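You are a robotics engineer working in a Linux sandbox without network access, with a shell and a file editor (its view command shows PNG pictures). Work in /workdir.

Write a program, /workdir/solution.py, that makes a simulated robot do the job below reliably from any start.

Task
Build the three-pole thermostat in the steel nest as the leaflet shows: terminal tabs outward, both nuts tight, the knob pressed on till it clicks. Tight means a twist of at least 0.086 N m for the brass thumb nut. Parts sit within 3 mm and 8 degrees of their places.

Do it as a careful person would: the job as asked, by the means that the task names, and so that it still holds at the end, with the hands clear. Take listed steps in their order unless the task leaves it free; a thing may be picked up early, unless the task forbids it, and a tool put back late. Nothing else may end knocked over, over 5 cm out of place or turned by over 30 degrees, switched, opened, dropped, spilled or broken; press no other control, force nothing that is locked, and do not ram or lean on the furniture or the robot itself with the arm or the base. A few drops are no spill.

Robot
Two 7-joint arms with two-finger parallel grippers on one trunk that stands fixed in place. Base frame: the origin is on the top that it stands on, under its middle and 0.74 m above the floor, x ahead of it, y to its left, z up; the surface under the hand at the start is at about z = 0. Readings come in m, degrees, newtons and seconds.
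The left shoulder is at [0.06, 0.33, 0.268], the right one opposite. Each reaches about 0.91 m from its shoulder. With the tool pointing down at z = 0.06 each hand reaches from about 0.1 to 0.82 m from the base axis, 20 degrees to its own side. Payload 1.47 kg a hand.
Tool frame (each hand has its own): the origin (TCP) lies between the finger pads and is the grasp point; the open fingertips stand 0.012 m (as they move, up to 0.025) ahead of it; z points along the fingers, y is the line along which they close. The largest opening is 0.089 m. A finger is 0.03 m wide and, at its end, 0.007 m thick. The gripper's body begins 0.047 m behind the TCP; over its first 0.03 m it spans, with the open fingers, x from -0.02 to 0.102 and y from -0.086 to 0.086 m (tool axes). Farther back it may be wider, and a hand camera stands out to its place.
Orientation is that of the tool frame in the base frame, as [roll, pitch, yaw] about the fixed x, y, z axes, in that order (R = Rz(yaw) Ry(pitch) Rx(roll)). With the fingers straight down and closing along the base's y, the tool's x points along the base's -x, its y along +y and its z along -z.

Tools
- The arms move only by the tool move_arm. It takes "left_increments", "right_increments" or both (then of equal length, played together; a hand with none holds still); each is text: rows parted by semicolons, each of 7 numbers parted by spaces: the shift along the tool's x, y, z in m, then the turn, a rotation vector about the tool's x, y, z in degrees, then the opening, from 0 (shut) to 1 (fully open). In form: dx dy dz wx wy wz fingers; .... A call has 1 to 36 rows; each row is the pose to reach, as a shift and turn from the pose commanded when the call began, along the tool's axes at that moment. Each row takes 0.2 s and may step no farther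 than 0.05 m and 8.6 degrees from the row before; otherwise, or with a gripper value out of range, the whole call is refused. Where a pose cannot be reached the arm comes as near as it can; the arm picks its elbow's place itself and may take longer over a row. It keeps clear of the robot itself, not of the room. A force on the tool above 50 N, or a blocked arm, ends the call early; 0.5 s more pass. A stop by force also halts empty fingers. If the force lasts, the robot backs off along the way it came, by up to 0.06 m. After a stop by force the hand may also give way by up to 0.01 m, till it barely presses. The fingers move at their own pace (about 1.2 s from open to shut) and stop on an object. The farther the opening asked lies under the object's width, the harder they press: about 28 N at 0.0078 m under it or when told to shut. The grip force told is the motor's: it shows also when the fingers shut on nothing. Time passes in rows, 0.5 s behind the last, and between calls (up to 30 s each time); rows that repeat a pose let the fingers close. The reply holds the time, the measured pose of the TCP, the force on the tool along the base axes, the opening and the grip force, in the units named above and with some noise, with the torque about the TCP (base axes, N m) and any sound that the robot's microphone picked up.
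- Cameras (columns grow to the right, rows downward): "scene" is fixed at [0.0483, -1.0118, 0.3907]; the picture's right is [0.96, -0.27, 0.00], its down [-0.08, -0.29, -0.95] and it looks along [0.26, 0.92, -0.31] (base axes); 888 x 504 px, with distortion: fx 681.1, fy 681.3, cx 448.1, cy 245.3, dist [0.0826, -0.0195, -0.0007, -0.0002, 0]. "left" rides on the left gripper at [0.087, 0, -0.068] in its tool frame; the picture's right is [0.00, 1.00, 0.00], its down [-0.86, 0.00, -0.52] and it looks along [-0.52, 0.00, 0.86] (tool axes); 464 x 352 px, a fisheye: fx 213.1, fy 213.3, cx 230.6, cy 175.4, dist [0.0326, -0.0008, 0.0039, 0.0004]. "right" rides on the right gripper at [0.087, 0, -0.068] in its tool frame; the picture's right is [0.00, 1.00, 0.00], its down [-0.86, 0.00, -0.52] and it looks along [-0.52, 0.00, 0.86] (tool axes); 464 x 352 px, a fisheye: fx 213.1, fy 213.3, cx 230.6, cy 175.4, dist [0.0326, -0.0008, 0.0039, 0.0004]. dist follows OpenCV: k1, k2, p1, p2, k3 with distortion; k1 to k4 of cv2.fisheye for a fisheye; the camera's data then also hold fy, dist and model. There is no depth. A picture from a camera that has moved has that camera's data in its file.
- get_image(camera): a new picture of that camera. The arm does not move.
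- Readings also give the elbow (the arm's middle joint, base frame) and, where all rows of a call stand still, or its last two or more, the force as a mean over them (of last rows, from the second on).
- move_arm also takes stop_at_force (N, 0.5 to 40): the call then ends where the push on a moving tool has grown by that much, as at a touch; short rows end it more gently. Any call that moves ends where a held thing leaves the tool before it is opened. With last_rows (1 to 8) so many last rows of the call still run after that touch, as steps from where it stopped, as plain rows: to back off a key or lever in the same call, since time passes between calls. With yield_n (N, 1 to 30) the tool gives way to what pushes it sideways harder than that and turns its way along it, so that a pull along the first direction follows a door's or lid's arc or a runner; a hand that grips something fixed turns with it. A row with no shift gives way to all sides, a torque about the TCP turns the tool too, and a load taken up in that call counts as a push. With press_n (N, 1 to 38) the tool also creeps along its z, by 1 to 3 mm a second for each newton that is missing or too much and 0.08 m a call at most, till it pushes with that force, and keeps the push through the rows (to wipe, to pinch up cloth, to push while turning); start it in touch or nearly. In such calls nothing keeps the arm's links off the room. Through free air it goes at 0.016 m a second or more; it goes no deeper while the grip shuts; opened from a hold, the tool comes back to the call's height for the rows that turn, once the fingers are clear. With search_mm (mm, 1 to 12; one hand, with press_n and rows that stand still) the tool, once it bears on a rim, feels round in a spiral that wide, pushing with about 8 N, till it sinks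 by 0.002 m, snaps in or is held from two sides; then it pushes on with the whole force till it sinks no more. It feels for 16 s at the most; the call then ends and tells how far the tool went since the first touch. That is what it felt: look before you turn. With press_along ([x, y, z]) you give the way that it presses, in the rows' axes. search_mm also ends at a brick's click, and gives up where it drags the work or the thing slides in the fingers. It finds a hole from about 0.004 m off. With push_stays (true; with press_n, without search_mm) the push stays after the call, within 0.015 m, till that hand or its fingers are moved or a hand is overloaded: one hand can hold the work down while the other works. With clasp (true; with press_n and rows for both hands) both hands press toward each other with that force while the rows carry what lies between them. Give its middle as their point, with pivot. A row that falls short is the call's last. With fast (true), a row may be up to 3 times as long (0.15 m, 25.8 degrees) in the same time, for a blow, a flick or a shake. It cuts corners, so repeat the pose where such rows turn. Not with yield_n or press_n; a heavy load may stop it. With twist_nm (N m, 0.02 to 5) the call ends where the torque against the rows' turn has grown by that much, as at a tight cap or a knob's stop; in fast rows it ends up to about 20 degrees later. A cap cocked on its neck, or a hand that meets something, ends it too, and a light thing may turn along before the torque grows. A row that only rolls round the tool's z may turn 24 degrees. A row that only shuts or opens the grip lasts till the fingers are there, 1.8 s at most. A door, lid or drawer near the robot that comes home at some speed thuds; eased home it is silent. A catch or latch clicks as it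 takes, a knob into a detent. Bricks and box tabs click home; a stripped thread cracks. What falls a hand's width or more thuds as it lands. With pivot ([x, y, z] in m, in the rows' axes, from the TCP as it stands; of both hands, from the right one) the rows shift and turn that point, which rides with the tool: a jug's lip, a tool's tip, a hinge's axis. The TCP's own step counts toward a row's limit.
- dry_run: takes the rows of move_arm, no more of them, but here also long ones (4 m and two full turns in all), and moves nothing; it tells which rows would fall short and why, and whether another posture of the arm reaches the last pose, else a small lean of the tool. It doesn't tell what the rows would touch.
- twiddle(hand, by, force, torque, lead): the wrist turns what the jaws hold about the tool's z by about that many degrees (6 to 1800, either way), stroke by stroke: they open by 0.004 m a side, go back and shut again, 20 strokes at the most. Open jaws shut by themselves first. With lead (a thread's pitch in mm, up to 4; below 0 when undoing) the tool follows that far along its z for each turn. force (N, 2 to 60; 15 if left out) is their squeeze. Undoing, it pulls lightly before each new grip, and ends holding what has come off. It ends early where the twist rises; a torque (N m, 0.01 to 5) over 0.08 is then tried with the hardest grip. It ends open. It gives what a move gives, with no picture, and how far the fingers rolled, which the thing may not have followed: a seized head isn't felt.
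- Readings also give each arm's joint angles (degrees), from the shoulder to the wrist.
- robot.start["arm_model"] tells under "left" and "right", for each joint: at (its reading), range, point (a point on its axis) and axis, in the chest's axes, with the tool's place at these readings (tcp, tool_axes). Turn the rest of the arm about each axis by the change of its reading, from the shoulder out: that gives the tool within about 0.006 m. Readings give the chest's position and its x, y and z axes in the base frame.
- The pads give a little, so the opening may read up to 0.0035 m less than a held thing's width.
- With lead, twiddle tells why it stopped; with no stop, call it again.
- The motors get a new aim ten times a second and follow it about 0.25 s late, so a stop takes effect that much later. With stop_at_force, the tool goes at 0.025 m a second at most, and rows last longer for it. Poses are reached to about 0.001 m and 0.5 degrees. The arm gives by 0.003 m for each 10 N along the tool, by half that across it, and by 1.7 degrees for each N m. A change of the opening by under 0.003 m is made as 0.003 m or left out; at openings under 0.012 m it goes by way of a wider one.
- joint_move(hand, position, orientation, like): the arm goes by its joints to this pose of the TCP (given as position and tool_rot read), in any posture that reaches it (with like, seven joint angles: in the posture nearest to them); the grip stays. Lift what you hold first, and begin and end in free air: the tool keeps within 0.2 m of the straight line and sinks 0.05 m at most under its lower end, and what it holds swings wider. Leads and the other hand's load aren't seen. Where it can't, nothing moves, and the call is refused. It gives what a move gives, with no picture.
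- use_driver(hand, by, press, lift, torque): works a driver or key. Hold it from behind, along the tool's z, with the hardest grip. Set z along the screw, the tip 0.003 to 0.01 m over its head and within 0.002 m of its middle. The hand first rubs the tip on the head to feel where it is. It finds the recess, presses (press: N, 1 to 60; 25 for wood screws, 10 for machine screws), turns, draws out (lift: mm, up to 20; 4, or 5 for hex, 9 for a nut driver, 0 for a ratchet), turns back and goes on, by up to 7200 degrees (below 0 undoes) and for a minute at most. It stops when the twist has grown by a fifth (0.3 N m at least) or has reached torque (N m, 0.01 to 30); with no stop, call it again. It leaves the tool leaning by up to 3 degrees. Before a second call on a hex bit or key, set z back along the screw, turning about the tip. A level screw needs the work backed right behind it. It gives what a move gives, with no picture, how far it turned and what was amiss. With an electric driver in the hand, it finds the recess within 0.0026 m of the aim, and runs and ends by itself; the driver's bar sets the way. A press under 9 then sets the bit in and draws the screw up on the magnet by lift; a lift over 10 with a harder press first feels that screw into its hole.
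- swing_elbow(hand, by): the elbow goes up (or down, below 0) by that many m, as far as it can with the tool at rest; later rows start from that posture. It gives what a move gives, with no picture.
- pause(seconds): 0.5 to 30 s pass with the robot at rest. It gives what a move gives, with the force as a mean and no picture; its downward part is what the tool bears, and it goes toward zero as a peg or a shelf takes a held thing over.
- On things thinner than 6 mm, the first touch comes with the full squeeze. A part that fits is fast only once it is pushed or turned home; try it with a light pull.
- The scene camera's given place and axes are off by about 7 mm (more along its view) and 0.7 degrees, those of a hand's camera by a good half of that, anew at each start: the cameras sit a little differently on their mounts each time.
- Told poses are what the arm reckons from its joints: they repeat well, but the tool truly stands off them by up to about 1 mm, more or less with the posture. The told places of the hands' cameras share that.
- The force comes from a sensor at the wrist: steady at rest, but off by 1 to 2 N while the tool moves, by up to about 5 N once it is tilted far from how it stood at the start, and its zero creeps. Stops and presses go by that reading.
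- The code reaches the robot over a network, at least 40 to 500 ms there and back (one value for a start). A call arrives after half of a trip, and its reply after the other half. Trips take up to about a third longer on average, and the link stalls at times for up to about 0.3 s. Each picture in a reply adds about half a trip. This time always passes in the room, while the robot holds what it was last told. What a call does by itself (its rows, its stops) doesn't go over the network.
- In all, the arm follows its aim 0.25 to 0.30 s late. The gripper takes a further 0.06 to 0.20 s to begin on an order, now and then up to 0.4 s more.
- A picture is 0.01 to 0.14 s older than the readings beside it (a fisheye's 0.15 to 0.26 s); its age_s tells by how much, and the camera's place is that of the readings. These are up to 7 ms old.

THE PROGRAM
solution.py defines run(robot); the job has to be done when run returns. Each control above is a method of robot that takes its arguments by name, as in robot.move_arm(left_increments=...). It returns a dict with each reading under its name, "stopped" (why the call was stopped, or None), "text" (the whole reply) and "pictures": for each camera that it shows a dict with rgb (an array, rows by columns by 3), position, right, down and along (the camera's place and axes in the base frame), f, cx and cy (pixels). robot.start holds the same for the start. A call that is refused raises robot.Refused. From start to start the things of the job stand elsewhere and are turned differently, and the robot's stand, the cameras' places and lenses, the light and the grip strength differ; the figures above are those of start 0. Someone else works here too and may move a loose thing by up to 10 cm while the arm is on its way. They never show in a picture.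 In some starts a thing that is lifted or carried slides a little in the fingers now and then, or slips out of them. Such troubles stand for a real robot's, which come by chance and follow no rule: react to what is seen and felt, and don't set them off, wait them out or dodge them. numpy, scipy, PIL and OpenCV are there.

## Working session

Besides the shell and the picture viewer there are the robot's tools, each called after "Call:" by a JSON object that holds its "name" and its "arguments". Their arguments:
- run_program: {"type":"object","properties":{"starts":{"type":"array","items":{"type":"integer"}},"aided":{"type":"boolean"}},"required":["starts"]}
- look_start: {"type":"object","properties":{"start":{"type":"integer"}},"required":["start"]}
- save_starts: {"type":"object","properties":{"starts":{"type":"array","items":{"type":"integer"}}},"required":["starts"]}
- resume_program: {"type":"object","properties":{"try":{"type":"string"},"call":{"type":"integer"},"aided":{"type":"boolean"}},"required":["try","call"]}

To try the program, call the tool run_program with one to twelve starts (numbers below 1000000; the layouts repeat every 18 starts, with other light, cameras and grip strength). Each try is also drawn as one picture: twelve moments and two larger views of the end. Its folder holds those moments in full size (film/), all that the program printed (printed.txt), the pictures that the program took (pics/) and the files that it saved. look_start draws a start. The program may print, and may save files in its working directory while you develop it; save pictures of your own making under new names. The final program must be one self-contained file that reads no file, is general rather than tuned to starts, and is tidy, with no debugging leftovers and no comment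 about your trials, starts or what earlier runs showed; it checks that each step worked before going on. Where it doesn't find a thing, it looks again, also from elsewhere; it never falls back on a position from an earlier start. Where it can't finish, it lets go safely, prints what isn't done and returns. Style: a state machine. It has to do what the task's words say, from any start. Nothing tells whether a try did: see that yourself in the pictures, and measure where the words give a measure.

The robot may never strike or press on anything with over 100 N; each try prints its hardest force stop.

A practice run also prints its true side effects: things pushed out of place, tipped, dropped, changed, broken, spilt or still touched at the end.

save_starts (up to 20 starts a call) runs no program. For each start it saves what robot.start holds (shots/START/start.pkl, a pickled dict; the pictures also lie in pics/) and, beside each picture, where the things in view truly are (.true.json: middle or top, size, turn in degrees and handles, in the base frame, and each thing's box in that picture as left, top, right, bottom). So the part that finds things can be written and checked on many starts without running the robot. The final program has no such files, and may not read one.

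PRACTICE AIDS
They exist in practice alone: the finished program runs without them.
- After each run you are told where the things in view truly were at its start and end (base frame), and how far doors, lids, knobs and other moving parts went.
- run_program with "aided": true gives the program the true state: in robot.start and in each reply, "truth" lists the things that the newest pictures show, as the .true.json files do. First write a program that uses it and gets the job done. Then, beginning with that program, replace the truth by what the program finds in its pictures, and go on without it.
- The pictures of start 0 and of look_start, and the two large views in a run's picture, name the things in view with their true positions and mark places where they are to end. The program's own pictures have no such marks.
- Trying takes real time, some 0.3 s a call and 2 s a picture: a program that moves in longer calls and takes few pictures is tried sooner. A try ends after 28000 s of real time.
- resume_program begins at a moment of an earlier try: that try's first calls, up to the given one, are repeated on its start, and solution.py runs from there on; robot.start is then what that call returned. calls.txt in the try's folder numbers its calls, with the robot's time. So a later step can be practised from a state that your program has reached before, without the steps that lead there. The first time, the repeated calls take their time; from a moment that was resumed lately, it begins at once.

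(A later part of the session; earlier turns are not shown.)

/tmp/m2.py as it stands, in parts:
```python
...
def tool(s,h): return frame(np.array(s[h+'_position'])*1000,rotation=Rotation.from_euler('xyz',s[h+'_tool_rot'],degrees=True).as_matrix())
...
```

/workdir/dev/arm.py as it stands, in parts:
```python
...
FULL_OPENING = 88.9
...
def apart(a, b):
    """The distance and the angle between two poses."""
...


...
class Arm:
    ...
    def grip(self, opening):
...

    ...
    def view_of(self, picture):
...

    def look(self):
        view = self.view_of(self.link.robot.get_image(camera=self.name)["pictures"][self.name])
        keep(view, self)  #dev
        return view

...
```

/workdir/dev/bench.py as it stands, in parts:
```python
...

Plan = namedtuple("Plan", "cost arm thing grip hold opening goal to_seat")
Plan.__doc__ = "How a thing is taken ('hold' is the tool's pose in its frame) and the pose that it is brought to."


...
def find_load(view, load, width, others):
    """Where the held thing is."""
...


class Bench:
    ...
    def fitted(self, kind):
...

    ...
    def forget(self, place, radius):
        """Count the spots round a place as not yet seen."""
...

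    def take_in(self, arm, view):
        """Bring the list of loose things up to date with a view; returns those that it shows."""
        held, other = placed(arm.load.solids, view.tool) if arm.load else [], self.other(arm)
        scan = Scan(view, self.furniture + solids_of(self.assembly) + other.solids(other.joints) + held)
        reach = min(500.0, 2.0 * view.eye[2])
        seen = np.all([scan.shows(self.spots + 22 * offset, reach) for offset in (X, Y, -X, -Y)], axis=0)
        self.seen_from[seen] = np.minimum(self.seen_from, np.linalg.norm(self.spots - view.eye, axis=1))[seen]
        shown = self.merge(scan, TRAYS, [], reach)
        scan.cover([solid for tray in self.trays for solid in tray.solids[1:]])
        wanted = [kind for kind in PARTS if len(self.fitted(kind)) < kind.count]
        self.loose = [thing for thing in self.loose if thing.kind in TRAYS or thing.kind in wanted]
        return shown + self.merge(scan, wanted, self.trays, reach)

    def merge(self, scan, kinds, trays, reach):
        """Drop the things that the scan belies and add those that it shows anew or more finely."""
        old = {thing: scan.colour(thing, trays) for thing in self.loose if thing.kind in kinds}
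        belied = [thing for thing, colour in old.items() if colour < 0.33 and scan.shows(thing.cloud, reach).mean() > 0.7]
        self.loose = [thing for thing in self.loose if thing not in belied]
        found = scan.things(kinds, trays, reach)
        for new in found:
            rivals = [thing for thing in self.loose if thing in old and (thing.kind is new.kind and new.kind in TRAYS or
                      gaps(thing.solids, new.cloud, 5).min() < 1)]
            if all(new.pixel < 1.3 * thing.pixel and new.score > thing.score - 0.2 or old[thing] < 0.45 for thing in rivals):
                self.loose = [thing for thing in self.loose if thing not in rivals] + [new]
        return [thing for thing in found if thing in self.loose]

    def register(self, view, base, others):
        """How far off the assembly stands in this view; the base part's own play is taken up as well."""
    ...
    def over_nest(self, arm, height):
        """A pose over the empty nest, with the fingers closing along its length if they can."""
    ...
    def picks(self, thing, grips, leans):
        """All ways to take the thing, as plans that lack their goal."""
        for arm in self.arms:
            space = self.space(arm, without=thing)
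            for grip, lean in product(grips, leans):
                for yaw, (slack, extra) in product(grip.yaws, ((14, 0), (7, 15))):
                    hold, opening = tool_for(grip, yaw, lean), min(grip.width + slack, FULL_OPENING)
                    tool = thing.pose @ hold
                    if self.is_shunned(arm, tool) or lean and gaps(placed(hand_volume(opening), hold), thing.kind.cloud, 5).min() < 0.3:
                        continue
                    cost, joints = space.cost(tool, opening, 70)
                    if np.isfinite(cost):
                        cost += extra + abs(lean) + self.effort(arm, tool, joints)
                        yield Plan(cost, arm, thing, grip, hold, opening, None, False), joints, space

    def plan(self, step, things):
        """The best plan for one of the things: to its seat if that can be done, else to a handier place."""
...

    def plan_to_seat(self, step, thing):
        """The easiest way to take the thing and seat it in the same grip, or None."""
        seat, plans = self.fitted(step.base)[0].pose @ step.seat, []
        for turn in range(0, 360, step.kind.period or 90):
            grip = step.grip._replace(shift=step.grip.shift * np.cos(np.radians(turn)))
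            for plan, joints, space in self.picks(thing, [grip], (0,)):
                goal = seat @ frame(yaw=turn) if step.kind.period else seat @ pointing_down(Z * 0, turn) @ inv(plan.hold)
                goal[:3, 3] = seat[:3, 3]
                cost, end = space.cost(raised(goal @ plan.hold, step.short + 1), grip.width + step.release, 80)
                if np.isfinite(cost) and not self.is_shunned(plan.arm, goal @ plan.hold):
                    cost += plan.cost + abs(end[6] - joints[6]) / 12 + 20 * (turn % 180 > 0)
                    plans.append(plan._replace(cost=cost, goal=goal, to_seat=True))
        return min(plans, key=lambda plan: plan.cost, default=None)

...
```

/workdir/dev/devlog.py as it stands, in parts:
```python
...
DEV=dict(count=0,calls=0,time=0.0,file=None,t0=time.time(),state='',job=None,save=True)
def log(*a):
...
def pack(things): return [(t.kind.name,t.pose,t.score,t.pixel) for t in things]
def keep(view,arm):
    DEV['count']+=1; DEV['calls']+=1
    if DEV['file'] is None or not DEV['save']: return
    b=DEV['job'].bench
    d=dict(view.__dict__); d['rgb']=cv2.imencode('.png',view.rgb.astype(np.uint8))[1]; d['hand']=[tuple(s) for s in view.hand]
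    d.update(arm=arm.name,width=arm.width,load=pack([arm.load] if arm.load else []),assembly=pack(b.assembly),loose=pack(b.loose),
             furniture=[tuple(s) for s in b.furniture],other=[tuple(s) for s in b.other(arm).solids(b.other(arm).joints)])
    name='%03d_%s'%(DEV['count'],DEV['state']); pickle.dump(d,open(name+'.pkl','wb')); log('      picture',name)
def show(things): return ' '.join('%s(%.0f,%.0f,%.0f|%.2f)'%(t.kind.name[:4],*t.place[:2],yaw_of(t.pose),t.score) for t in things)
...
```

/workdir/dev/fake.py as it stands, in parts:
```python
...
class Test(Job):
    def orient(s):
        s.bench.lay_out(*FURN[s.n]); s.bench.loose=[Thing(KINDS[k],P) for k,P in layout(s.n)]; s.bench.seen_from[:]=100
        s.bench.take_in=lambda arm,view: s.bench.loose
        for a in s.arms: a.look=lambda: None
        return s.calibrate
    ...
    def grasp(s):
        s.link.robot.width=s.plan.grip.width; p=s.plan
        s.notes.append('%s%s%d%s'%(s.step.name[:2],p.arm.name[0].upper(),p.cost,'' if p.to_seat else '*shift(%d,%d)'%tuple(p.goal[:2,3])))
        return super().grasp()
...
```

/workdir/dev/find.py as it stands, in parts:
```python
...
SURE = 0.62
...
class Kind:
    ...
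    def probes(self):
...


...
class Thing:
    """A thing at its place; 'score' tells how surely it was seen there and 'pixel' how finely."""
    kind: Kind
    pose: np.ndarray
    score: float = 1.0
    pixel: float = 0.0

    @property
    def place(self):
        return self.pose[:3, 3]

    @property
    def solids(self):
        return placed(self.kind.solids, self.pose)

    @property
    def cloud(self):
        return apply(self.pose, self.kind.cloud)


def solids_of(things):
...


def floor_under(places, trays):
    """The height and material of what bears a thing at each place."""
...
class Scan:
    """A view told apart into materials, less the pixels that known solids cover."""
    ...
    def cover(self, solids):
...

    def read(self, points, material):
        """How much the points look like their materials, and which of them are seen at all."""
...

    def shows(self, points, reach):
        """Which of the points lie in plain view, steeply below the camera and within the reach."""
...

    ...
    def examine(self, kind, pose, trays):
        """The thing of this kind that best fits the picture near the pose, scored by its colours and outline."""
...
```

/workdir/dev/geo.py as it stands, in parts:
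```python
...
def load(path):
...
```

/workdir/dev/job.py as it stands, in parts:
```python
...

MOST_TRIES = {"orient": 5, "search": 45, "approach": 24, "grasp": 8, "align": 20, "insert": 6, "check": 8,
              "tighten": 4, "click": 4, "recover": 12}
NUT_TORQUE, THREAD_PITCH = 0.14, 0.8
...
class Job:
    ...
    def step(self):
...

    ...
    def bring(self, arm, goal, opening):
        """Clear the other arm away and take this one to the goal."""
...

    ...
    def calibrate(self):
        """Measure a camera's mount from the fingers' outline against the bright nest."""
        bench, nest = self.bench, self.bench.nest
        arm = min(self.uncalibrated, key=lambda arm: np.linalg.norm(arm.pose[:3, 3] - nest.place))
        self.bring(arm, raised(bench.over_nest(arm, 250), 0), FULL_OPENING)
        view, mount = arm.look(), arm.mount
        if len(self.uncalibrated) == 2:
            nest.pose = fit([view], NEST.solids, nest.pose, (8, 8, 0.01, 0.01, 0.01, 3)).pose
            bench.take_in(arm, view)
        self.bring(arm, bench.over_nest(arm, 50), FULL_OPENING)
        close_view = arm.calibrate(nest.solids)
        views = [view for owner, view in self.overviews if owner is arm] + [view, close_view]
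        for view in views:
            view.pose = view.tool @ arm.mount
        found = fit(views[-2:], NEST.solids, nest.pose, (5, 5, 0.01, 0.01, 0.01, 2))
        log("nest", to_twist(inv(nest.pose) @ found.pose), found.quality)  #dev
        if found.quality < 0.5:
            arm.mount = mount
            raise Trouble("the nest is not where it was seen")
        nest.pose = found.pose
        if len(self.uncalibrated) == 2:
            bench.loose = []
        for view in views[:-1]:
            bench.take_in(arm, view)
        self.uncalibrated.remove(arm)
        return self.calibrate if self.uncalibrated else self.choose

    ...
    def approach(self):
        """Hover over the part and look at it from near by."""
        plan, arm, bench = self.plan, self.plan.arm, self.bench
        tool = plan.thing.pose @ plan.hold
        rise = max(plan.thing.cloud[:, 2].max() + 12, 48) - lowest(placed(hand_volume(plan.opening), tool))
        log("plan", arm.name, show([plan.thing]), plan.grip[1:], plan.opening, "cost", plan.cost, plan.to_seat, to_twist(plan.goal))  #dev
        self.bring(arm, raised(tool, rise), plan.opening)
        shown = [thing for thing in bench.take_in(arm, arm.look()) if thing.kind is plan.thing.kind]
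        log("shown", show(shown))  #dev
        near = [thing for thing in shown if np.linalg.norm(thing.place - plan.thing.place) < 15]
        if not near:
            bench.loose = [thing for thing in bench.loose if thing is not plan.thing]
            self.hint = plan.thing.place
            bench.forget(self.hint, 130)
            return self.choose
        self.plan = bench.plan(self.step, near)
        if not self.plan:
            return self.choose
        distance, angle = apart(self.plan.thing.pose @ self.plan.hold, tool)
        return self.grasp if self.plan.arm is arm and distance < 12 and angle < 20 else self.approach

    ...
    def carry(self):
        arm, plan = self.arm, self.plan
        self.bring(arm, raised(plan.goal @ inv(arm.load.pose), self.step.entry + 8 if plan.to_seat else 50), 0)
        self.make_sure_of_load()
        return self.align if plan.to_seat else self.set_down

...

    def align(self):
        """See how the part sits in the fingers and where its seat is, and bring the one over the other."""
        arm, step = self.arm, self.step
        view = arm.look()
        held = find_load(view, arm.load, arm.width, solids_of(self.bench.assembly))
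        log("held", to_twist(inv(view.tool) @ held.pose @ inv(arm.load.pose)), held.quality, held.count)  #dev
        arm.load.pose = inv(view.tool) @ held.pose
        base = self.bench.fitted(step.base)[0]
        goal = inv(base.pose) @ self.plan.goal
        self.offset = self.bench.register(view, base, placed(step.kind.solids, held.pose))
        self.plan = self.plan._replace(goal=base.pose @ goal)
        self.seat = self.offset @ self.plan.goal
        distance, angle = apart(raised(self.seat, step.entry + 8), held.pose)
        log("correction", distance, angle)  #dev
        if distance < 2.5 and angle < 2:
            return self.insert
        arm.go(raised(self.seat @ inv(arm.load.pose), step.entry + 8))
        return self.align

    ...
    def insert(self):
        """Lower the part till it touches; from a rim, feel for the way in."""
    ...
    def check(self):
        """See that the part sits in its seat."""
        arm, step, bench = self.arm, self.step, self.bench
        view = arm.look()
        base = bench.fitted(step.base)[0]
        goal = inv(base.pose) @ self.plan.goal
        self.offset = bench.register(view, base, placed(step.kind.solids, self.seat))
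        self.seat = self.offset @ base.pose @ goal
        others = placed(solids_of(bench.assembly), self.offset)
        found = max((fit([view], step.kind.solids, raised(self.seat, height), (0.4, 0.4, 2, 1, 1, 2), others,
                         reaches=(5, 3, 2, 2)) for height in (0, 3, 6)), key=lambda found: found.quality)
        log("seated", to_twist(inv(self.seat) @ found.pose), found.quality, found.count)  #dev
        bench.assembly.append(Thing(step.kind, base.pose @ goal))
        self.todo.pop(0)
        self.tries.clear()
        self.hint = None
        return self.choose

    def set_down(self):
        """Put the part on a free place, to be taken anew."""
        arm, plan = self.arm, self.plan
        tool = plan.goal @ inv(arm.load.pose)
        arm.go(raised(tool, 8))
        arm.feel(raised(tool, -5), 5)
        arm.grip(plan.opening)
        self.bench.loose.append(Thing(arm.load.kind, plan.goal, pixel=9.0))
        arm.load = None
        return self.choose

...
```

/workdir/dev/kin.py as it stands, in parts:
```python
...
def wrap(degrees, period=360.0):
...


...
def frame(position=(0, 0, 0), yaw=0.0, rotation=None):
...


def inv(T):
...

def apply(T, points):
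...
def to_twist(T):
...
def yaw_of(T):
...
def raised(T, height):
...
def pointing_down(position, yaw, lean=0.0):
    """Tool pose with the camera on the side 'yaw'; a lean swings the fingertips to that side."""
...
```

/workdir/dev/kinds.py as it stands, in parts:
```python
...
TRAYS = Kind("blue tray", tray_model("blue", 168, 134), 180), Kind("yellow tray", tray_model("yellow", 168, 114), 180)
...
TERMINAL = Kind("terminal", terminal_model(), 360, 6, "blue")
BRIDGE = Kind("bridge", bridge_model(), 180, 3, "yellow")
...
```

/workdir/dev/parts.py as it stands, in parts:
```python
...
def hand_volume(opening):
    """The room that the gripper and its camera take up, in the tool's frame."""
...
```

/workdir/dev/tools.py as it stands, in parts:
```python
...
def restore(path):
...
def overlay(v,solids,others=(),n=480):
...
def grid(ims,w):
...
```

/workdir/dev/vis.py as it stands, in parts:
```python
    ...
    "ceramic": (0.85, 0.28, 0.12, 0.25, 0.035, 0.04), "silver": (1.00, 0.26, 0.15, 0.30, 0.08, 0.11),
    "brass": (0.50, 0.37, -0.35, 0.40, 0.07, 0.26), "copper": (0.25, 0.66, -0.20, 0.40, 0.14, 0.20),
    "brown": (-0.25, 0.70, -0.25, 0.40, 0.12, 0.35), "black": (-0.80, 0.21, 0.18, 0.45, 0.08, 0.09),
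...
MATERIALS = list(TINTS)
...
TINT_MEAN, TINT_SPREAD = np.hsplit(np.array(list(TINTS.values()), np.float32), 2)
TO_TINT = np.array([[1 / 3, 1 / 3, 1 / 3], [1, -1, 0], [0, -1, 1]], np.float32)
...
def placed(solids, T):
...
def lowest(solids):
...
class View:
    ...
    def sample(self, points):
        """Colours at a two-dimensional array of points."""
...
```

View /tmp/o.png

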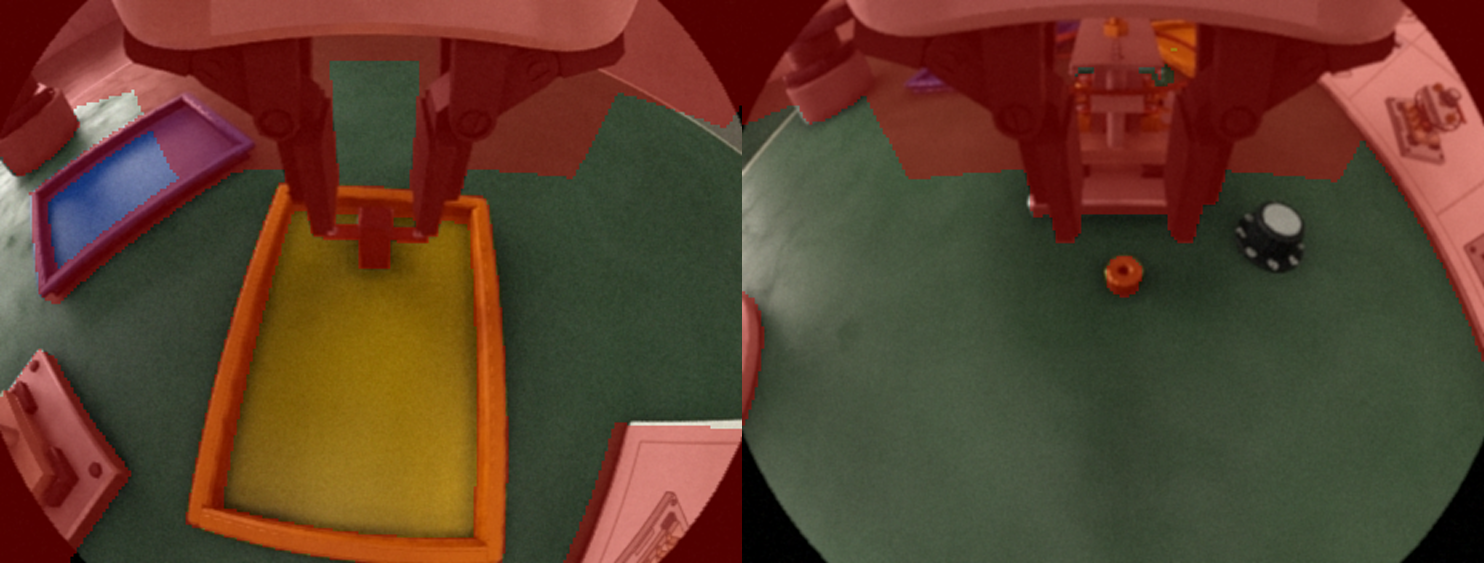

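```bash
cd /workdir/dev; cat > /tmp/v5.py <<'E'
import sys; sys.path.insert(0,'/workdir/dev')
from tools import *
def groups(sc,t,trays):
    fl=floor_under(t.place[None],trays)[1][0]; out=[]
    for p,m,w in t.kind.probes.groups:
        l,s=sc.read(apply(t.pose,p),fl if m<0 else m); out.append('%s%.1f/%.1f'%(MATERIALS[m][:3] if m>=0 else '',l.mean(),s.mean()))
    return ' '.join(out)
def tints(v,t):
    c=v.rgb[::2,::2].reshape(-1,3); g=c[c[:,1]>1.08*c[:,[0,2]].max(1)]; mat=np.median(g,0)
    for p,m,w in t.kind.probes.groups[:2]:
        if m>=0:
            col=v.sample(apply(t.pose,p)[None])[0]; T=np.log((col+6)/(mat+6))@TO_TINT.T; print('    ',MATERIALS[m],np.median(T,0),T.std(0),'model',TINT_MEAN[m])
for f in sorted(glob.glob(f'/workdir/runs/016_start0/*approach.pkl')):
    v=restore(f); trays=[t for t in v.loose if t.kind in TRAYS]
    t=min([t for t in v.loose if t.kind not in TRAYS],key=lambda t:np.linalg.norm((t.place-v.tool[:3,3])[:2]))
    if t.kind in (TERMINAL,BRIDGE) and f[-16:-13] not in ('011','040'): continue
    sc=Scan(v,v.furniture+solids_of(v.assembly)+v.other); sc.cover([s for t in trays for s in t.solids[1:]])
    u=sc.examine(t.kind,t.pose,trays); print(f[-16:-13],t.kind.name,*u.info,groups(sc,u,trays)); tints(v,u)
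E
python /tmp/v5.py
```

```text
009 body 0.59 0.17 83 cer0.6/1.0 hol1.0/1.0 hol0.8/1.0 hol0.9/1.0 hol1.0/1.0 hol0.8/1.0 hol1.0/1.0 hol1.0/1.0 hol1.0/1.0 hol1.0/1.0 ste0.0/1.0 ste0.2/1.0 1.0/1.0 1.0/1.0 0.9/1.0 0.1/1.0 0.0/1.0 0.3/1.0
     ceramic [0.53 0.26 0.06] [0.6  0.1  0.06] model [0.85 0.28 0.12]
     hole [-1.13  0.28 -0.04] [0.84 0.07 0.13] model [-0.6   0.28  0.  ]
010 body 0.92 0.95 473 cer0.9/1.0 hol1.0/1.0 hol1.0/1.0 hol1.0/1.0 hol1.0/1.0 hol1.0/1.0 hol1.0/1.0 hol1.0/1.0 hol1.0/1.0 hol1.0/1.0 ste0.6/1.0 ste0.3/1.0 0.9/1.0 1.0/1.0 0.8/1.0 0.8/1.0 1.0/1.0 0.9/1.0
     ceramic [0.69 0.28 0.07] [0.13 0.01 0.02] model [0.85 0.28 0.12]
     hole [-1.25  0.38 -0.08] [0.28 0.06 0.12] model [-0.6   0.28  0.  ]
040 bridge 0.66 0.91 105 cop0.5/1.0 bro1.0/0.6 0.6/1.0 0.8/0.8 0.8/0.0 0.8/0.1 0.8/0.8 0.4/1.0
     copper [-0.43  0.83 -0.3 ] [0.11 0.05 0.09] model [ 0.25  0.66 -0.2 ]
     brown [-0.52  0.67 -0.04] [0.1  0.05 0.09] model [-0.25  0.7  -0.25]
071 yoke 0.97 0.97 233 ste1.0/1.0 hol1.0/1.0 hol1.0/1.0 hol1.0/1.0 1.0/1.0 0.7/1.0 1.0/1.0 1.0/1.0 1.0/1.0 1.0/1.0
     steel [0.86 0.22 0.16] [0.06 0.01 0.01] model [0.9  0.21 0.22]
     hole [-0.97  0.18  0.04] [0.31 0.07 0.05] model [-0.6   0.28  0.  ]
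074 capsule 0.89 0.66 342 cop0.7/0.9 ste1.0/1.0 cop0.9/1.0 cop1.0/1.0 bra1.0/1.0 0.6/1.0 0.9/1.0 1.0/1.0 0.9/1.0 1.0/1.0 0.6/0.6
     copper [-0.11  0.48 -0.07] [0.53 0.17 0.09] model [ 0.25  0.66 -0.2 ]
     steel [0.83 0.2  0.22] [0.17 0.02 0.02] model [0.9  0.21 0.22]
077 bracket 0.89 0.98 239 ste0.9/1.0 bra0.7/1.0 0.9/1.0 1.0/1.0 1.0/1.0 1.0/1.0 0.8/1.0 0.5/1.0
     steel [0.86 0.19 0.23] [0.31 0.08 0.26] model [0.9  0.21 0.22]
     brass [ 0.24  0.43 -0.5 ] [0.31 0.06 0.27] model [ 0.5   0.37 -0.35]
080 nut 0.88 0.91 50 bra0.8/1.0 1.0/1.0 1.0/1.0 1.0/1.0 0.9/1.0 1.0/1.0 1.0/1.0
     brass [ 0.18  0.46 -0.62] [0.06 0.02 0.11] model [ 0.5   0.37 -0.35]
083 nut 0.63 0.89 50 bra0.4/1.0 1.0/1.0 1.0/1.0 1.0/1.0 1.0/1.0 1.0/1.0 1.0/1.0
     brass [-0.07  0.5  -0.7 ] [0.08 0.02 0.06] model [ 0.5   0.37 -0.35]
085 nut 0.69 0.91 51 bra0.5/1.0 1.0/1.0 1.0/1.0 1.0/1.0 1.0/1.0 1.0/1.0 1.0/1.0
     brass [-0.05  0.48 -0.67] [0.08 0.02 0.05] model [ 0.5   0.37 -0.35]
088 knob 0.93 0.69 85 bla0.8/1.0 ste1.0/1.0 bla0.9/1.0 1.0/1.0 1.0/1.0 1.0/1.0 1.0/1.0 0.9/1.0 0.9/1.0
     black [-1.02  0.23  0.2 ] [0.62 0.03 0.07] model [-0.8   0.21  0.18]
     steel [0.44 0.21 0.2 ] [0.06 0.01 0.01] model [0.9  0.21 0.22]
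```

```bash
cd /workdir/dev; grep -n -B22 -A3 "167  395.8 height" ../runs/016_start0/log.txt | grep -v "route\|==" | cut -c1-190; grep "168  403.1  " ../runs/016_start0/log.txt | cut -c80-400; cat > /tmp/v6.py <<'E'
import sys; sys.path.insert(0,'/workdir/dev')
from tools import *
from bench import *
ims=[]
for f in sys.argv[2:]:
    v=restore(glob.glob(f'/workdir/runs/{sys.argv[1]}*/{f}*.pkl')[0]); L=v.load[0]
    h=find_load(v,L,v.width,solids_of(v.assembly))
    ims.append(overlay(v,placed(L.kind.solids,h.pose),solids_of(v.assembly),n=440))
cv2.imwrite('/tmp/o.png',grid(ims,min(3,len(ims))))
E
ls ../runs/016_start0/*align.pkl | xargs -n1 basename | tr '\n' ' '
```

```text
221- 154  366.6       picture 032_approach
222- 154  366.6 shown brid(444,-14,-68|0.94) brid(424,25,117|0.69)
224- 154  366.6 brac(331,-487,17|0.98) yoke(221,-238,136|0.89) nut(334,-254,-0|0.97) nut(395,-362,-0|0.95) knob(413,-230,0|0.79) caps(492,-490,-1|0.68) brac(225,-234,141|0.65) blue(207,28,78
226- 154  366.6 plan right brid(444,-14,-68|0.94) (14, 23, 0.0, -0.0) 28 cost 22.24 True [ 330.63 -149.98   19.95    0.02   -0.01  -89.94]
228- 158  375.6       picture 033_approach
229- 158  375.6 shown brid(445,-14,113|0.76)
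231- 160  381.6       ~ move_arm {'stop_at_force': 9} z 52.3 F [-0.3, -0.3, 0.1] w 28.1 []
232- 161  383.9 width 13.90 tool off [ 0.11 -0.33 -0.48  0.1  -0.   -0.18]
236- 165  391.1       picture 034_align
237- 165  391.1 held [ 0.1   0.15  0.13 -0.02 -0.11  0.09] 0.65 37
238- 165  391.1 register [-0.94 -0.81 -0.07 -0.06  0.04 -0.08] 0.94 638 base [ 0.03  0.01  0.    0.    0.   -0.08] 0.90 203
239- 165  391.1 correction 1.05 0.19
241- 167  395.8       ~ move_arm {'stop_at_force': 7} z 74.5 F [-0.5, -0.2, -0.8] w 13.9 ["stopped in row 6 (right hand): the force on the tool changed by as much as was asked; the commanded
242: 167  395.8 height 6.09 True off [ 0.15 -0.25  6.09 -0.   -0.16  0.01]
243- 168  403.1       ~ move_arm {'press_n': 8, 'search_mm': 3} z 68.8 F [-0.3, -0.8, -0.1] w 13.9 ['the right tool went since the first touch: [-0.0023, 0.0007, 0.0001]', 'stopped in row 3 
244- 168  403.1 height 0.40
8, -0.1] w 13.9 ['the right tool went since the first touch: [-0.0023, 0.0007, 0.0001]', 'stopped in row 3 (right hand): it sank and bears again, or is held from two sides; the commanded pose is now the measured one']
011_align.pkl 014_align.pkl 017_align.pkl 020_align.pkl 023_align.pkl 026_align.pkl 029_align.pkl 034_align.pkl 037_align.pkl 069_align.pkl 072_align.pkl 075_align.pkl 078_align.pkl 081_align.pkl 086_align.pkl 089_align.pkl 
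```

```bash
cd /workdir/dev; python /tmp/v6.py 016 034 037 069 020 023 026
```

```text
(no output)
```

View /tmp/o.png

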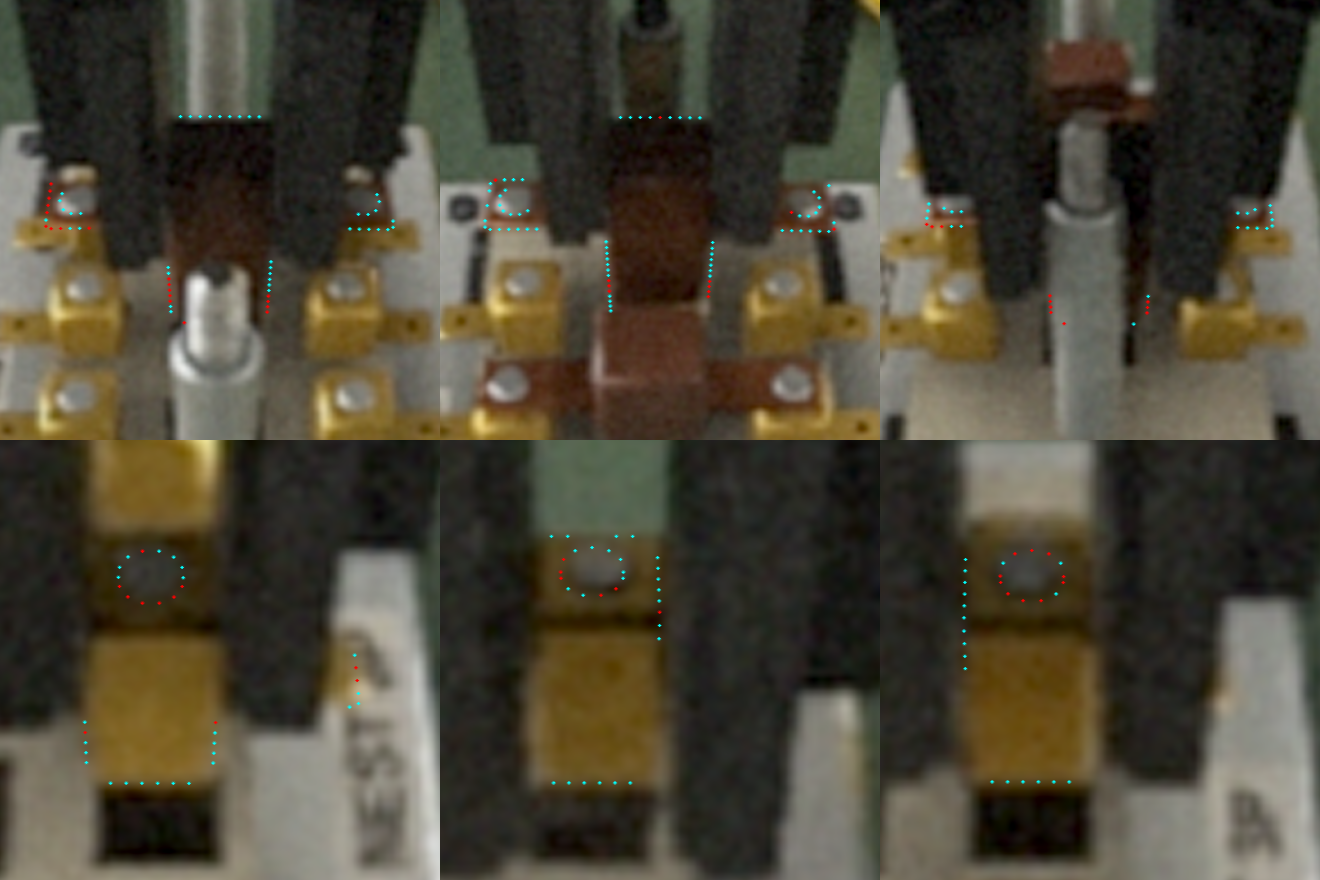

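```bash
cd /workdir/dev; python - <<'E'
s=open('vis.py').read()
s=s.replace('"brass": (0.50, 0.37, -0.35, 0.40, 0.07, 0.26), "copper": (0.25, 0.66, -0.20, 0.40, 0.14, 0.20),','"brass": (0.35, 0.41, -0.45, 0.45, 0.08, 0.28), "copper": (0.05, 0.68, -0.22, 0.45, 0.16, 0.20),')
open('vis.py','w').write(s)

s=open('bench.py').read()
s=s.replace('''Plan = namedtuple("Plan", "cost arm thing grip hold opening goal to_seat")
Plan.__doc__ = "How a thing is taken ('hold' is the tool's pose in its frame) and the pose that it is brought to."
''','''Plan = namedtuple("Plan", "cost arm thing grip hold opening goal turn")
Plan.__doc__ = """How a thing is taken ('hold' is the tool's pose in its frame) and the pose that it is brought to.
'turn' is its yaw in its seat, or None if the goal is a place on the mat."""
''')
s=s.replace("opening, None, False), joints, space","opening, None, None), joints, space")
s=s.replace('''                goal = seat @ frame(yaw=turn) if step.kind.period else seat @ pointing_down(Z * 0, turn) @ inv(plan.hold)
                goal[:3, 3] = seat[:3, 3]
''','''                yaw = turn if step.kind.period else turn + yaw_of(pointing_down(Z, 0) @ inv(plan.hold))
                goal = seat @ frame(yaw=yaw)
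''')
s=s.replace("goal=goal, to_seat=True","goal=goal, turn=yaw")
s=s.replace('''    def take_in(self, arm, view):
        """Bring the list of loose things up to date with a view; returns those that it shows."""
''','''    def take_in(self, arm, view, expected=None):
        """Bring the list of loose things up to date with a view; returns the expected one as it shows there."""
        self.loose = [thing for thing in self.loose if thing is not expected]
''')
s=s.replace('''        shown = self.merge(scan, TRAYS, [], reach)
''','''        self.merge(scan, TRAYS, [], reach)
''')
s=s.replace('''        return shown + self.merge(scan, wanted, self.trays, reach)
''','''        found = self.merge(scan, wanted, self.trays, reach)
        if not expected:
            return None
        for thing in found:
            if np.linalg.norm(thing.place - expected.place) < 0.5 * expected.kind.radius + 10:
                return thing if thing.kind is expected.kind else None
        thing = scan.examine(expected.kind, expected.pose, self.trays)
        log("second look", show([thing]), thing.info)  #dev
        if thing.score < 0.8 * SURE:
            return None
        self.loose.append(thing)
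        return thing
''')
s=s.replace('''            if all(new.pixel < 1.3 * thing.pixel and new.score > thing.score - 0.2 or old[thing] < 0.45 for thing in rivals):
''','''            if all(new.score > thing.score * (new.pixel / thing.pixel) ** 0.5 - 0.12 or old[thing] < 0.45 for thing in rivals):
''')
open('bench.py','w').write(s)

s=open('find.py').read()
s=s.replace("    pixel: float = 0.0\n","    pixel: float = 9.0\n")
open('find.py','w').write(s)

s=open('job.py').read()
a=s.index('        rise = max(plan.thing.cloud'); b=s.index('        if not self.plan:\n            return self.choose\n        distance')
s=s[:a]+'''        rise = max(plan.thing.cloud[:, 2].max() + 25, 52) - lowest(placed(hand_volume(plan.opening), tool))
        log("plan", arm.name, show([plan.thing]), plan.grip[1:], plan.opening, "cost", plan.cost, plan.turn, to_twist(plan.goal))  #dev
        self.bring(arm, raised(tool, rise), plan.opening)
        thing = bench.take_in(arm, arm.look(), plan.thing)
        log("shown", show([thing] if thing else []), thing and thing.info)  #dev
        if not thing:
            self.hint = plan.thing.place
            bench.forget(self.hint, 130)
            return self.choose
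        self.plan = bench.plan(self.step, [thing])
'''+s[b:]
s=s.replace('''self.step.entry + 8 if plan.to_seat else 50), 0)''','''50 if plan.turn is None else self.step.entry + 8), 0)''')
s=s.replace('''return self.align if plan.to_seat else self.set_down''','''return self.set_down if plan.turn is None else self.align''')
a=s.index('        base = self.bench.fitted(step.base)[0]\n        goal = inv(base.pose) @ self.plan.goal\n        self.offset = self.bench'); b=s.index('        distance, angle = apart(raised(self.seat')
s=s[:a]+'        self.locate_seat(view, held.pose)\n'+s[b:]
s=s.replace('''    def align(self):
''','''    def locate_seat(self, view, part_pose):
        base = self.bench.fitted(self.step.base)[0]
        self.offset = self.bench.register(view, base, placed(self.step.kind.solids, part_pose))
        self.seat = self.offset @ base.pose @ self.step.seat @ frame(yaw=self.plan.turn)

    def align(self):
''')
a=s.index('        base = bench.fitted(step.base)[0]\n        goal = inv'); b=s.index('        others = placed(solids_of(bench.assembly), self.offset)')
s=s[:a]+'        self.locate_seat(view, self.seat)\n'+s[b:]
s=s.replace('''        bench.assembly.append(Thing(step.kind, base.pose @ goal))
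''','''        if found.quality < 0.4 or (inv(self.seat) @ found.pose)[2, 3] > 2.2:
            log("NOT SEATED")  #dev
            return self.give_up
        bench.assembly.append(Thing(step.kind, bench.fitted(step.base)[0].pose @ step.seat))
        bench.shunned.clear()
''')
s=s.replace("plan.goal, pixel=9.0","plan.goal")
s=s.replace("self.bring(arm, raised(bench.over_nest(arm, 250), 0), FULL_OPENING)","self.bring(arm, bench.over_nest(arm, 250), FULL_OPENING)")
s=s.replace('"search": 45, "approach": 24','"search": 16, "approach": 10').replace('"recover": 12','"recover": 5').replace('"align": 20, "insert": 6','"align": 10, "insert": 3')
open('job.py','w').write(s)

s=open('arm.py').read()
s=s.replace('''        view = self.view_of(self.link.robot.get_image(camera=self.name)["pictures"][self.name])
        keep(view, self)  #dev
''','''        reply = self.link.robot.get_image(camera=self.name)
        view = self.view_of(reply["pictures"][self.name])
        keep(view, self, reply.get("truth"))  #dev
''')
open('arm.py','w').write(s)
s=open('devlog.py').read()
s=s.replace("def keep(view,arm):","def keep(view,arm,truth):").replace("d.update(arm=arm.name,","d.update(truth=truth,arm=arm.name,")
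s=s.replace("log('      picture',name)","""log('      picture',name,'wall %.0f cpu %.0f'%(time.time()-DEV['t0'],time.process_time()))
    for t in truth or []:
        k=t['name'].split()[-1]; old=DEV.setdefault('first',{})
        if arm.load and k==arm.load.kind.name:
            P=view.tool@arm.load.pose; c=apply(P,(arm.load.kind.cloud.max(0)+arm.load.kind.cloud.min(0))/2); d=np.array(t['centre'])*1000-c
            if np.linalg.norm(d)<15: log('true load off',d@view.tool[:3,:3],'yaw',wrap(t['yaw']-yaw_of(P),arm.load.kind.period or 1e-6),'h',1000*(t['foot_top_z'][1]-t['foot_top_z'][0]))""")
open('devlog.py','w').write(s)
s=open('fake.py').read()
s=s.replace("s.bench.take_in=lambda arm,view: s.bench.loose","s.bench.take_in=lambda arm,view,e=None: e").replace("p.to_seat","p.turn is not None")
open('fake.py','w').write(s)
E
python fake.py 13 | tail -2 && python build.py
```

```text
Traceback (most recent call last):
  File "/workdir/dev/fake.py", line 51, in <module>
    j.run(j.orient); print(n,'t%.0f cpu%.0f sw%d'%(r.t,time.time()-t,r.swings),*j.notes,flush=True)
    ~~~~~^^^^^^^^^^
  File "/workdir/dev/job.py", line 29, in run
    state = state()
  File "/workdir/dev/job.py", line 125, in approach
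    log("shown", show([thing] if thing else []), thing and thing.info)  #dev
                                                           ^^^^^^^^^^
AttributeError: 'Thing' object has no attribute 'info'
```

Call:
{"name": "run_program", "arguments": {"starts": [1,2,3,4], "aided": true}}

```text
start 1: the program ran to its end; ended at 511 s after 196 calls; force stops 0; side effects: none; picture: runs/017_start1/film.png
truly, at the start (base frame, m): ceramic switch body middle [0.42, 0.32, 0.036], turned 54.0 degrees; brass terminal middle [0.183, 0.194, 0.013], turned -78.0 degrees; brass terminal middle [0.195, 0.151, 0.013], turned -73.0 degrees; brass terminal middle [0.207, 0.108, 0.013], turned -68.0 degrees; brass terminal middle [0.227, 0.206, 0.013], turned -78.0 degrees; brass terminal middle [0.239, 0.163, 0.013], turned -73.0 degrees; brass terminal middle [0.251, 0.121, 0.013], turned -68.0 degrees; contact bridge middle [0.384, 0.157, 0.02], turned -75.0 degrees; contact bridge middle [0.394, 0.114, 0.02], turned -79.0 degrees; contact bridge middle [0.403, 0.071, 0.02], turned -83.0 degrees; pusher yoke middle [0.387, -0.336, 0.005], turned -133.0 degrees; sensor capsule middle [0.159, -0.082, 0.008], turned -39.0 degrees; spindle bracket middle [0.38, -0.23, 0.016], turned 155.0 degrees; brass thumb nut middle [0.264, -0.116, 0.005], turned 66.0 degrees; brass thumb nut middle [0.182, -0.259, 0.005], turned 15.0 degrees; dial knob middle [0.353, -0.135, 0.01], turned -6.0 degrees
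truly, at the end (base frame, m): ceramic switch body middle [0.33, -0.05, 0.048], turned 90.0 degrees; brass terminal middle [0.354, -0.052, 0.032], turned 110.0 degrees; brass terminal middle [0.354, -0.03, 0.029], turned 90.0 degrees; brass terminal middle [0.277, 0.045, 0.005], turned 131.0 degrees; brass terminal middle [0.305, -0.071, 0.031], turned -90.0 degrees; brass terminal middle [0.353, -0.069, 0.029], turned 90.0 degrees; brass terminal middle [0.306, -0.031, 0.029], turned -90.0 degrees; contact bridge middle [0.384, 0.157, 0.02], turned -75.0 degrees; contact bridge middle [0.394, 0.114, 0.02], turned -79.0 degrees; contact bridge middle [0.403, 0.071, 0.02], turned -83.0 degrees; pusher yoke middle [0.387, -0.336, 0.005], turned -133.0 degrees; sensor capsule middle [0.159, -0.082, 0.008], turned -39.0 degrees; spindle bracket middle [0.38, -0.23, 0.016], turned 155.0 degrees; brass thumb nut middle [0.264, -0.116, 0.005], turned 66.0 degrees; brass thumb nut middle [0.182, -0.259, 0.005], turned 15.0 degrees; dial knob middle [0.353, -0.135, 0.01], turned -6.0 degrees
carry: stopped in row 8 (right hand): the held thing left the tool; the commanded pose is now the measured one
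Not done: terminal 6, bridge 1, bridge 2, bridge 3, yoke, capsule, bracket, nut 1, nut 2, knob

start 2: the program ran to its end; ended at 1147 s after 349 calls; force stops 0; side effects: none; picture: runs/017_start2/film.png
truly, at the start (base frame, m): ceramic switch body middle [0.266, 0.337, 0.036], turned 144.0 degrees; brass terminal middle [0.225, 0.053, 0.013], turned -89.0 degrees; brass terminal middle [0.229, 0.008, 0.013], turned -84.0 degrees; brass terminal middle [0.234, -0.036, 0.013], turned -79.0 degrees; brass terminal middle [0.271, 0.057, 0.013], turned -89.0 degrees; brass terminal middle [0.275, 0.013, 0.013], turned -84.0 degrees; brass terminal middle [0.279, -0.032, 0.013], turned -79.0 degrees; contact bridge middle [0.481, 0.132, 0.02], turned -74.0 degrees; contact bridge middle [0.491, 0.09, 0.02], turned -78.0 degrees; contact bridge middle [0.501, 0.047, 0.02], turned -82.0 degrees; pusher yoke middle [0.286, -0.297, 0.005], turned -143.0 degrees; sensor capsule middle [0.227, -0.144, 0.008], turned -88.0 degrees; spindle bracket middle [0.487, -0.315, 0.016], turned -40.0 degrees; brass thumb nut middle [0.436, -0.108, 0.005], turned 42.0 degrees; brass thumb nut middle [0.336, -0.18, 0.005], turned -59.0 degrees; dial knob middle [0.346, -0.414, 0.01], turned -52.0 degrees
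truly, at the end (base frame, m): ceramic switch body middle [0.396, -0.085, 0.048], turned 90.0 degrees; brass terminal middle [0.378, -0.085, 0.063], turned -90.0 degrees; brass terminal middle [0.372, -0.066, 0.065], turned -90.0 degrees; brass terminal middle [0.373, -0.104, 0.065], turned -90.0 degrees; contact bridge middle [0.384, -0.066, 0.045], turned -90.0 degrees; contact bridge middle [0.385, -0.104, 0.044], turned -90.0 degrees; contact bridge middle [0.386, -0.085, 0.044], turned -90.0 degrees; pusher yoke middle [0.404, -0.085, 0.05], turned -90.0 degrees; sensor capsule middle [0.413, -0.085, 0.051], turned -90.0 degrees; spindle bracket middle [0.431, -0.085, 0.059], turned -90.0 degrees; brass thumb nut middle [0.454, -0.114, 0.005], turned 46.0 degrees; brass thumb nut middle [0.428, -0.12, 0.058], turned -91.0 degrees; dial knob middle [0.346, -0.414, 0.01], turned -52.0 degrees; leaflet middle [0.698, -0.074, 0.133], turned -92.0 degrees; bridge tray middle [0.491, 0.09, 0.007], turned -77.0 degrees; terminal tray middle [0.252, 0.011, 0.007], turned -85.0 degrees
approach: the left hand does not get there
grasp: the fingers did not close on the nut as they should
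approach: the left hand does not get there
grasp: the fingers met something on their way to the nut
Not done: nut 2, knob

start 3: the program ran to its end; ended at 434 s after 206 calls; force stops 0; side effects: tp bridge1 is still touched; picture: runs/017_start3/film.png
truly, at the start (base frame, m): ceramic switch body middle [0.839, -0.09, 0.036], turned 129.0 degrees; brass terminal middle [0.643, 0.054, 0.013], turned 166.0 degrees; brass terminal middle [0.6, 0.061, 0.013], turned 171.0 degrees; brass terminal middle [0.556, 0.069, 0.013], turned 176.0 degrees; brass terminal middle [0.635, 0.008, 0.013], turned 166.0 degrees; brass terminal middle [0.592, 0.016, 0.013], turned 171.0 degrees; brass terminal middle [0.548, 0.024, 0.013], turned 176.0 degrees; contact bridge middle [0.598, -0.128, 0.02], turned -147.0 degrees; contact bridge middle [0.56, -0.15, 0.02], turned -151.0 degrees; contact bridge middle [0.522, -0.172, 0.02], turned -155.0 degrees; pusher yoke middle [0.323, 0.164, 0.005], turned -68.0 degrees; sensor capsule middle [0.262, -0.113, 0.008], turned 92.0 degrees; spindle bracket middle [0.245, 0.0, 0.016], turned 6.0 degrees; brass thumb nut middle [0.135, 0.068, 0.005], turned 117.0 degrees; brass thumb nut middle [0.078, -0.217, 0.005], turned -53.0 degrees; dial knob middle [0.158, 0.237, 0.01], turned -149.0 degrees
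truly, at the end (base frame, m): ceramic switch body middle [0.4, -0.03, 0.048], turned 180.0 degrees; brass terminal middle [0.38, -0.053, 0.029], turned 0.0 degrees; brass terminal middle [0.419, -0.005, 0.029], turned 180.0 degrees; brass terminal middle [0.419, -0.053, 0.029], turned 0.0 degrees; brass terminal middle [0.4, -0.005, 0.029], turned 180.0 degrees; brass terminal middle [0.4, -0.053, 0.029], turned 0.0 degrees; brass terminal middle [0.381, -0.005, 0.029], turned 180.0 degrees; contact bridge middle [0.4, -0.029, 0.036], turned -180.0 degrees; contact bridge middle [0.38, -0.029, 0.049], turned -179.0 degrees; contact bridge middle [0.522, -0.172, 0.02], turned -155.0 degrees; pusher yoke middle [0.323, 0.164, 0.005], turned -68.0 degrees; sensor capsule middle [0.262, -0.113, 0.008], turned 92.0 degrees; spindle bracket middle [0.245, 0.0, 0.016], turned 6.0 degrees; brass thumb nut middle [0.135, 0.068, 0.005], turned 117.0 degrees; brass thumb nut middle [0.078, -0.217, 0.005], turned -53.0 degrees; dial knob middle [0.158, 0.237, 0.01], turned -149.0 degrees
Not done: bridge 2, bridge 3, yoke, capsule, bracket, nut 1, nut 2, knob

start 4: the program ran to its end; ended at 1126 s after 354 calls; force stops 0; side effects: none; picture: runs/017_start4/film.png
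truly, at the start (base frame, m): ceramic switch body middle [0.5, 0.165, 0.036], turned -30.0 degrees; brass terminal middle [0.318, 0.08, 0.013], turned -110.0 degrees; brass terminal middle [0.305, 0.037, 0.013], turned -105.0 degrees; brass terminal middle [0.293, -0.005, 0.013], turned -100.0 degrees; brass terminal middle [0.362, 0.067, 0.013], turned -110.0 degrees; brass terminal middle [0.35, 0.025, 0.013], turned -105.0 degrees; brass terminal middle [0.337, -0.018, 0.013], turned -100.0 degrees; contact bridge middle [0.484, -0.022, 0.02], turned -80.0 degrees; contact bridge middle [0.489, -0.066, 0.02], turned -84.0 degrees; contact bridge middle [0.494, -0.11, 0.02], turned -88.0 degrees; pusher yoke middle [0.466, -0.432, 0.005], turned -156.0 degrees; sensor capsule middle [0.405, -0.316, 0.008], turned 103.0 degrees; spindle bracket middle [0.233, -0.218, 0.016], turned 103.0 degrees; brass thumb nut middle [0.656, -0.473, 0.005], turned 172.0 degrees; brass thumb nut middle [0.218, -0.341, 0.005], turned -149.0 degrees; dial knob middle [0.517, -0.241, 0.01], turned -172.0 degrees
truly, at the end (base frame, m): ceramic switch body middle [0.38, -0.2, 0.048], turned -90.0 degrees; brass terminal middle [0.356, -0.201, 0.029], turned -90.0 degrees; brass terminal middle [0.404, -0.219, 0.029], turned 90.0 degrees; brass terminal middle [0.356, -0.22, 0.029], turned -90.0 degrees; contact bridge middle [0.38, -0.219, 0.035], turned -90.0 degrees; pusher yoke middle [0.38, -0.2, 0.055], turned -89.0 degrees; sensor capsule middle [0.382, -0.2, 0.064], turned -90.0 degrees; spindle bracket middle [0.38, -0.2, 0.084], turned 90.0 degrees; brass thumb nut middle [0.38, -0.235, 0.081], turned 106.0 degrees; dial knob middle [0.38, -0.2, 0.097], turned 169.0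 degrees
carry: stopped in row 10 (left hand): the held thing left the tool; the commanded pose is now the measured one
The thermostat is built.
```

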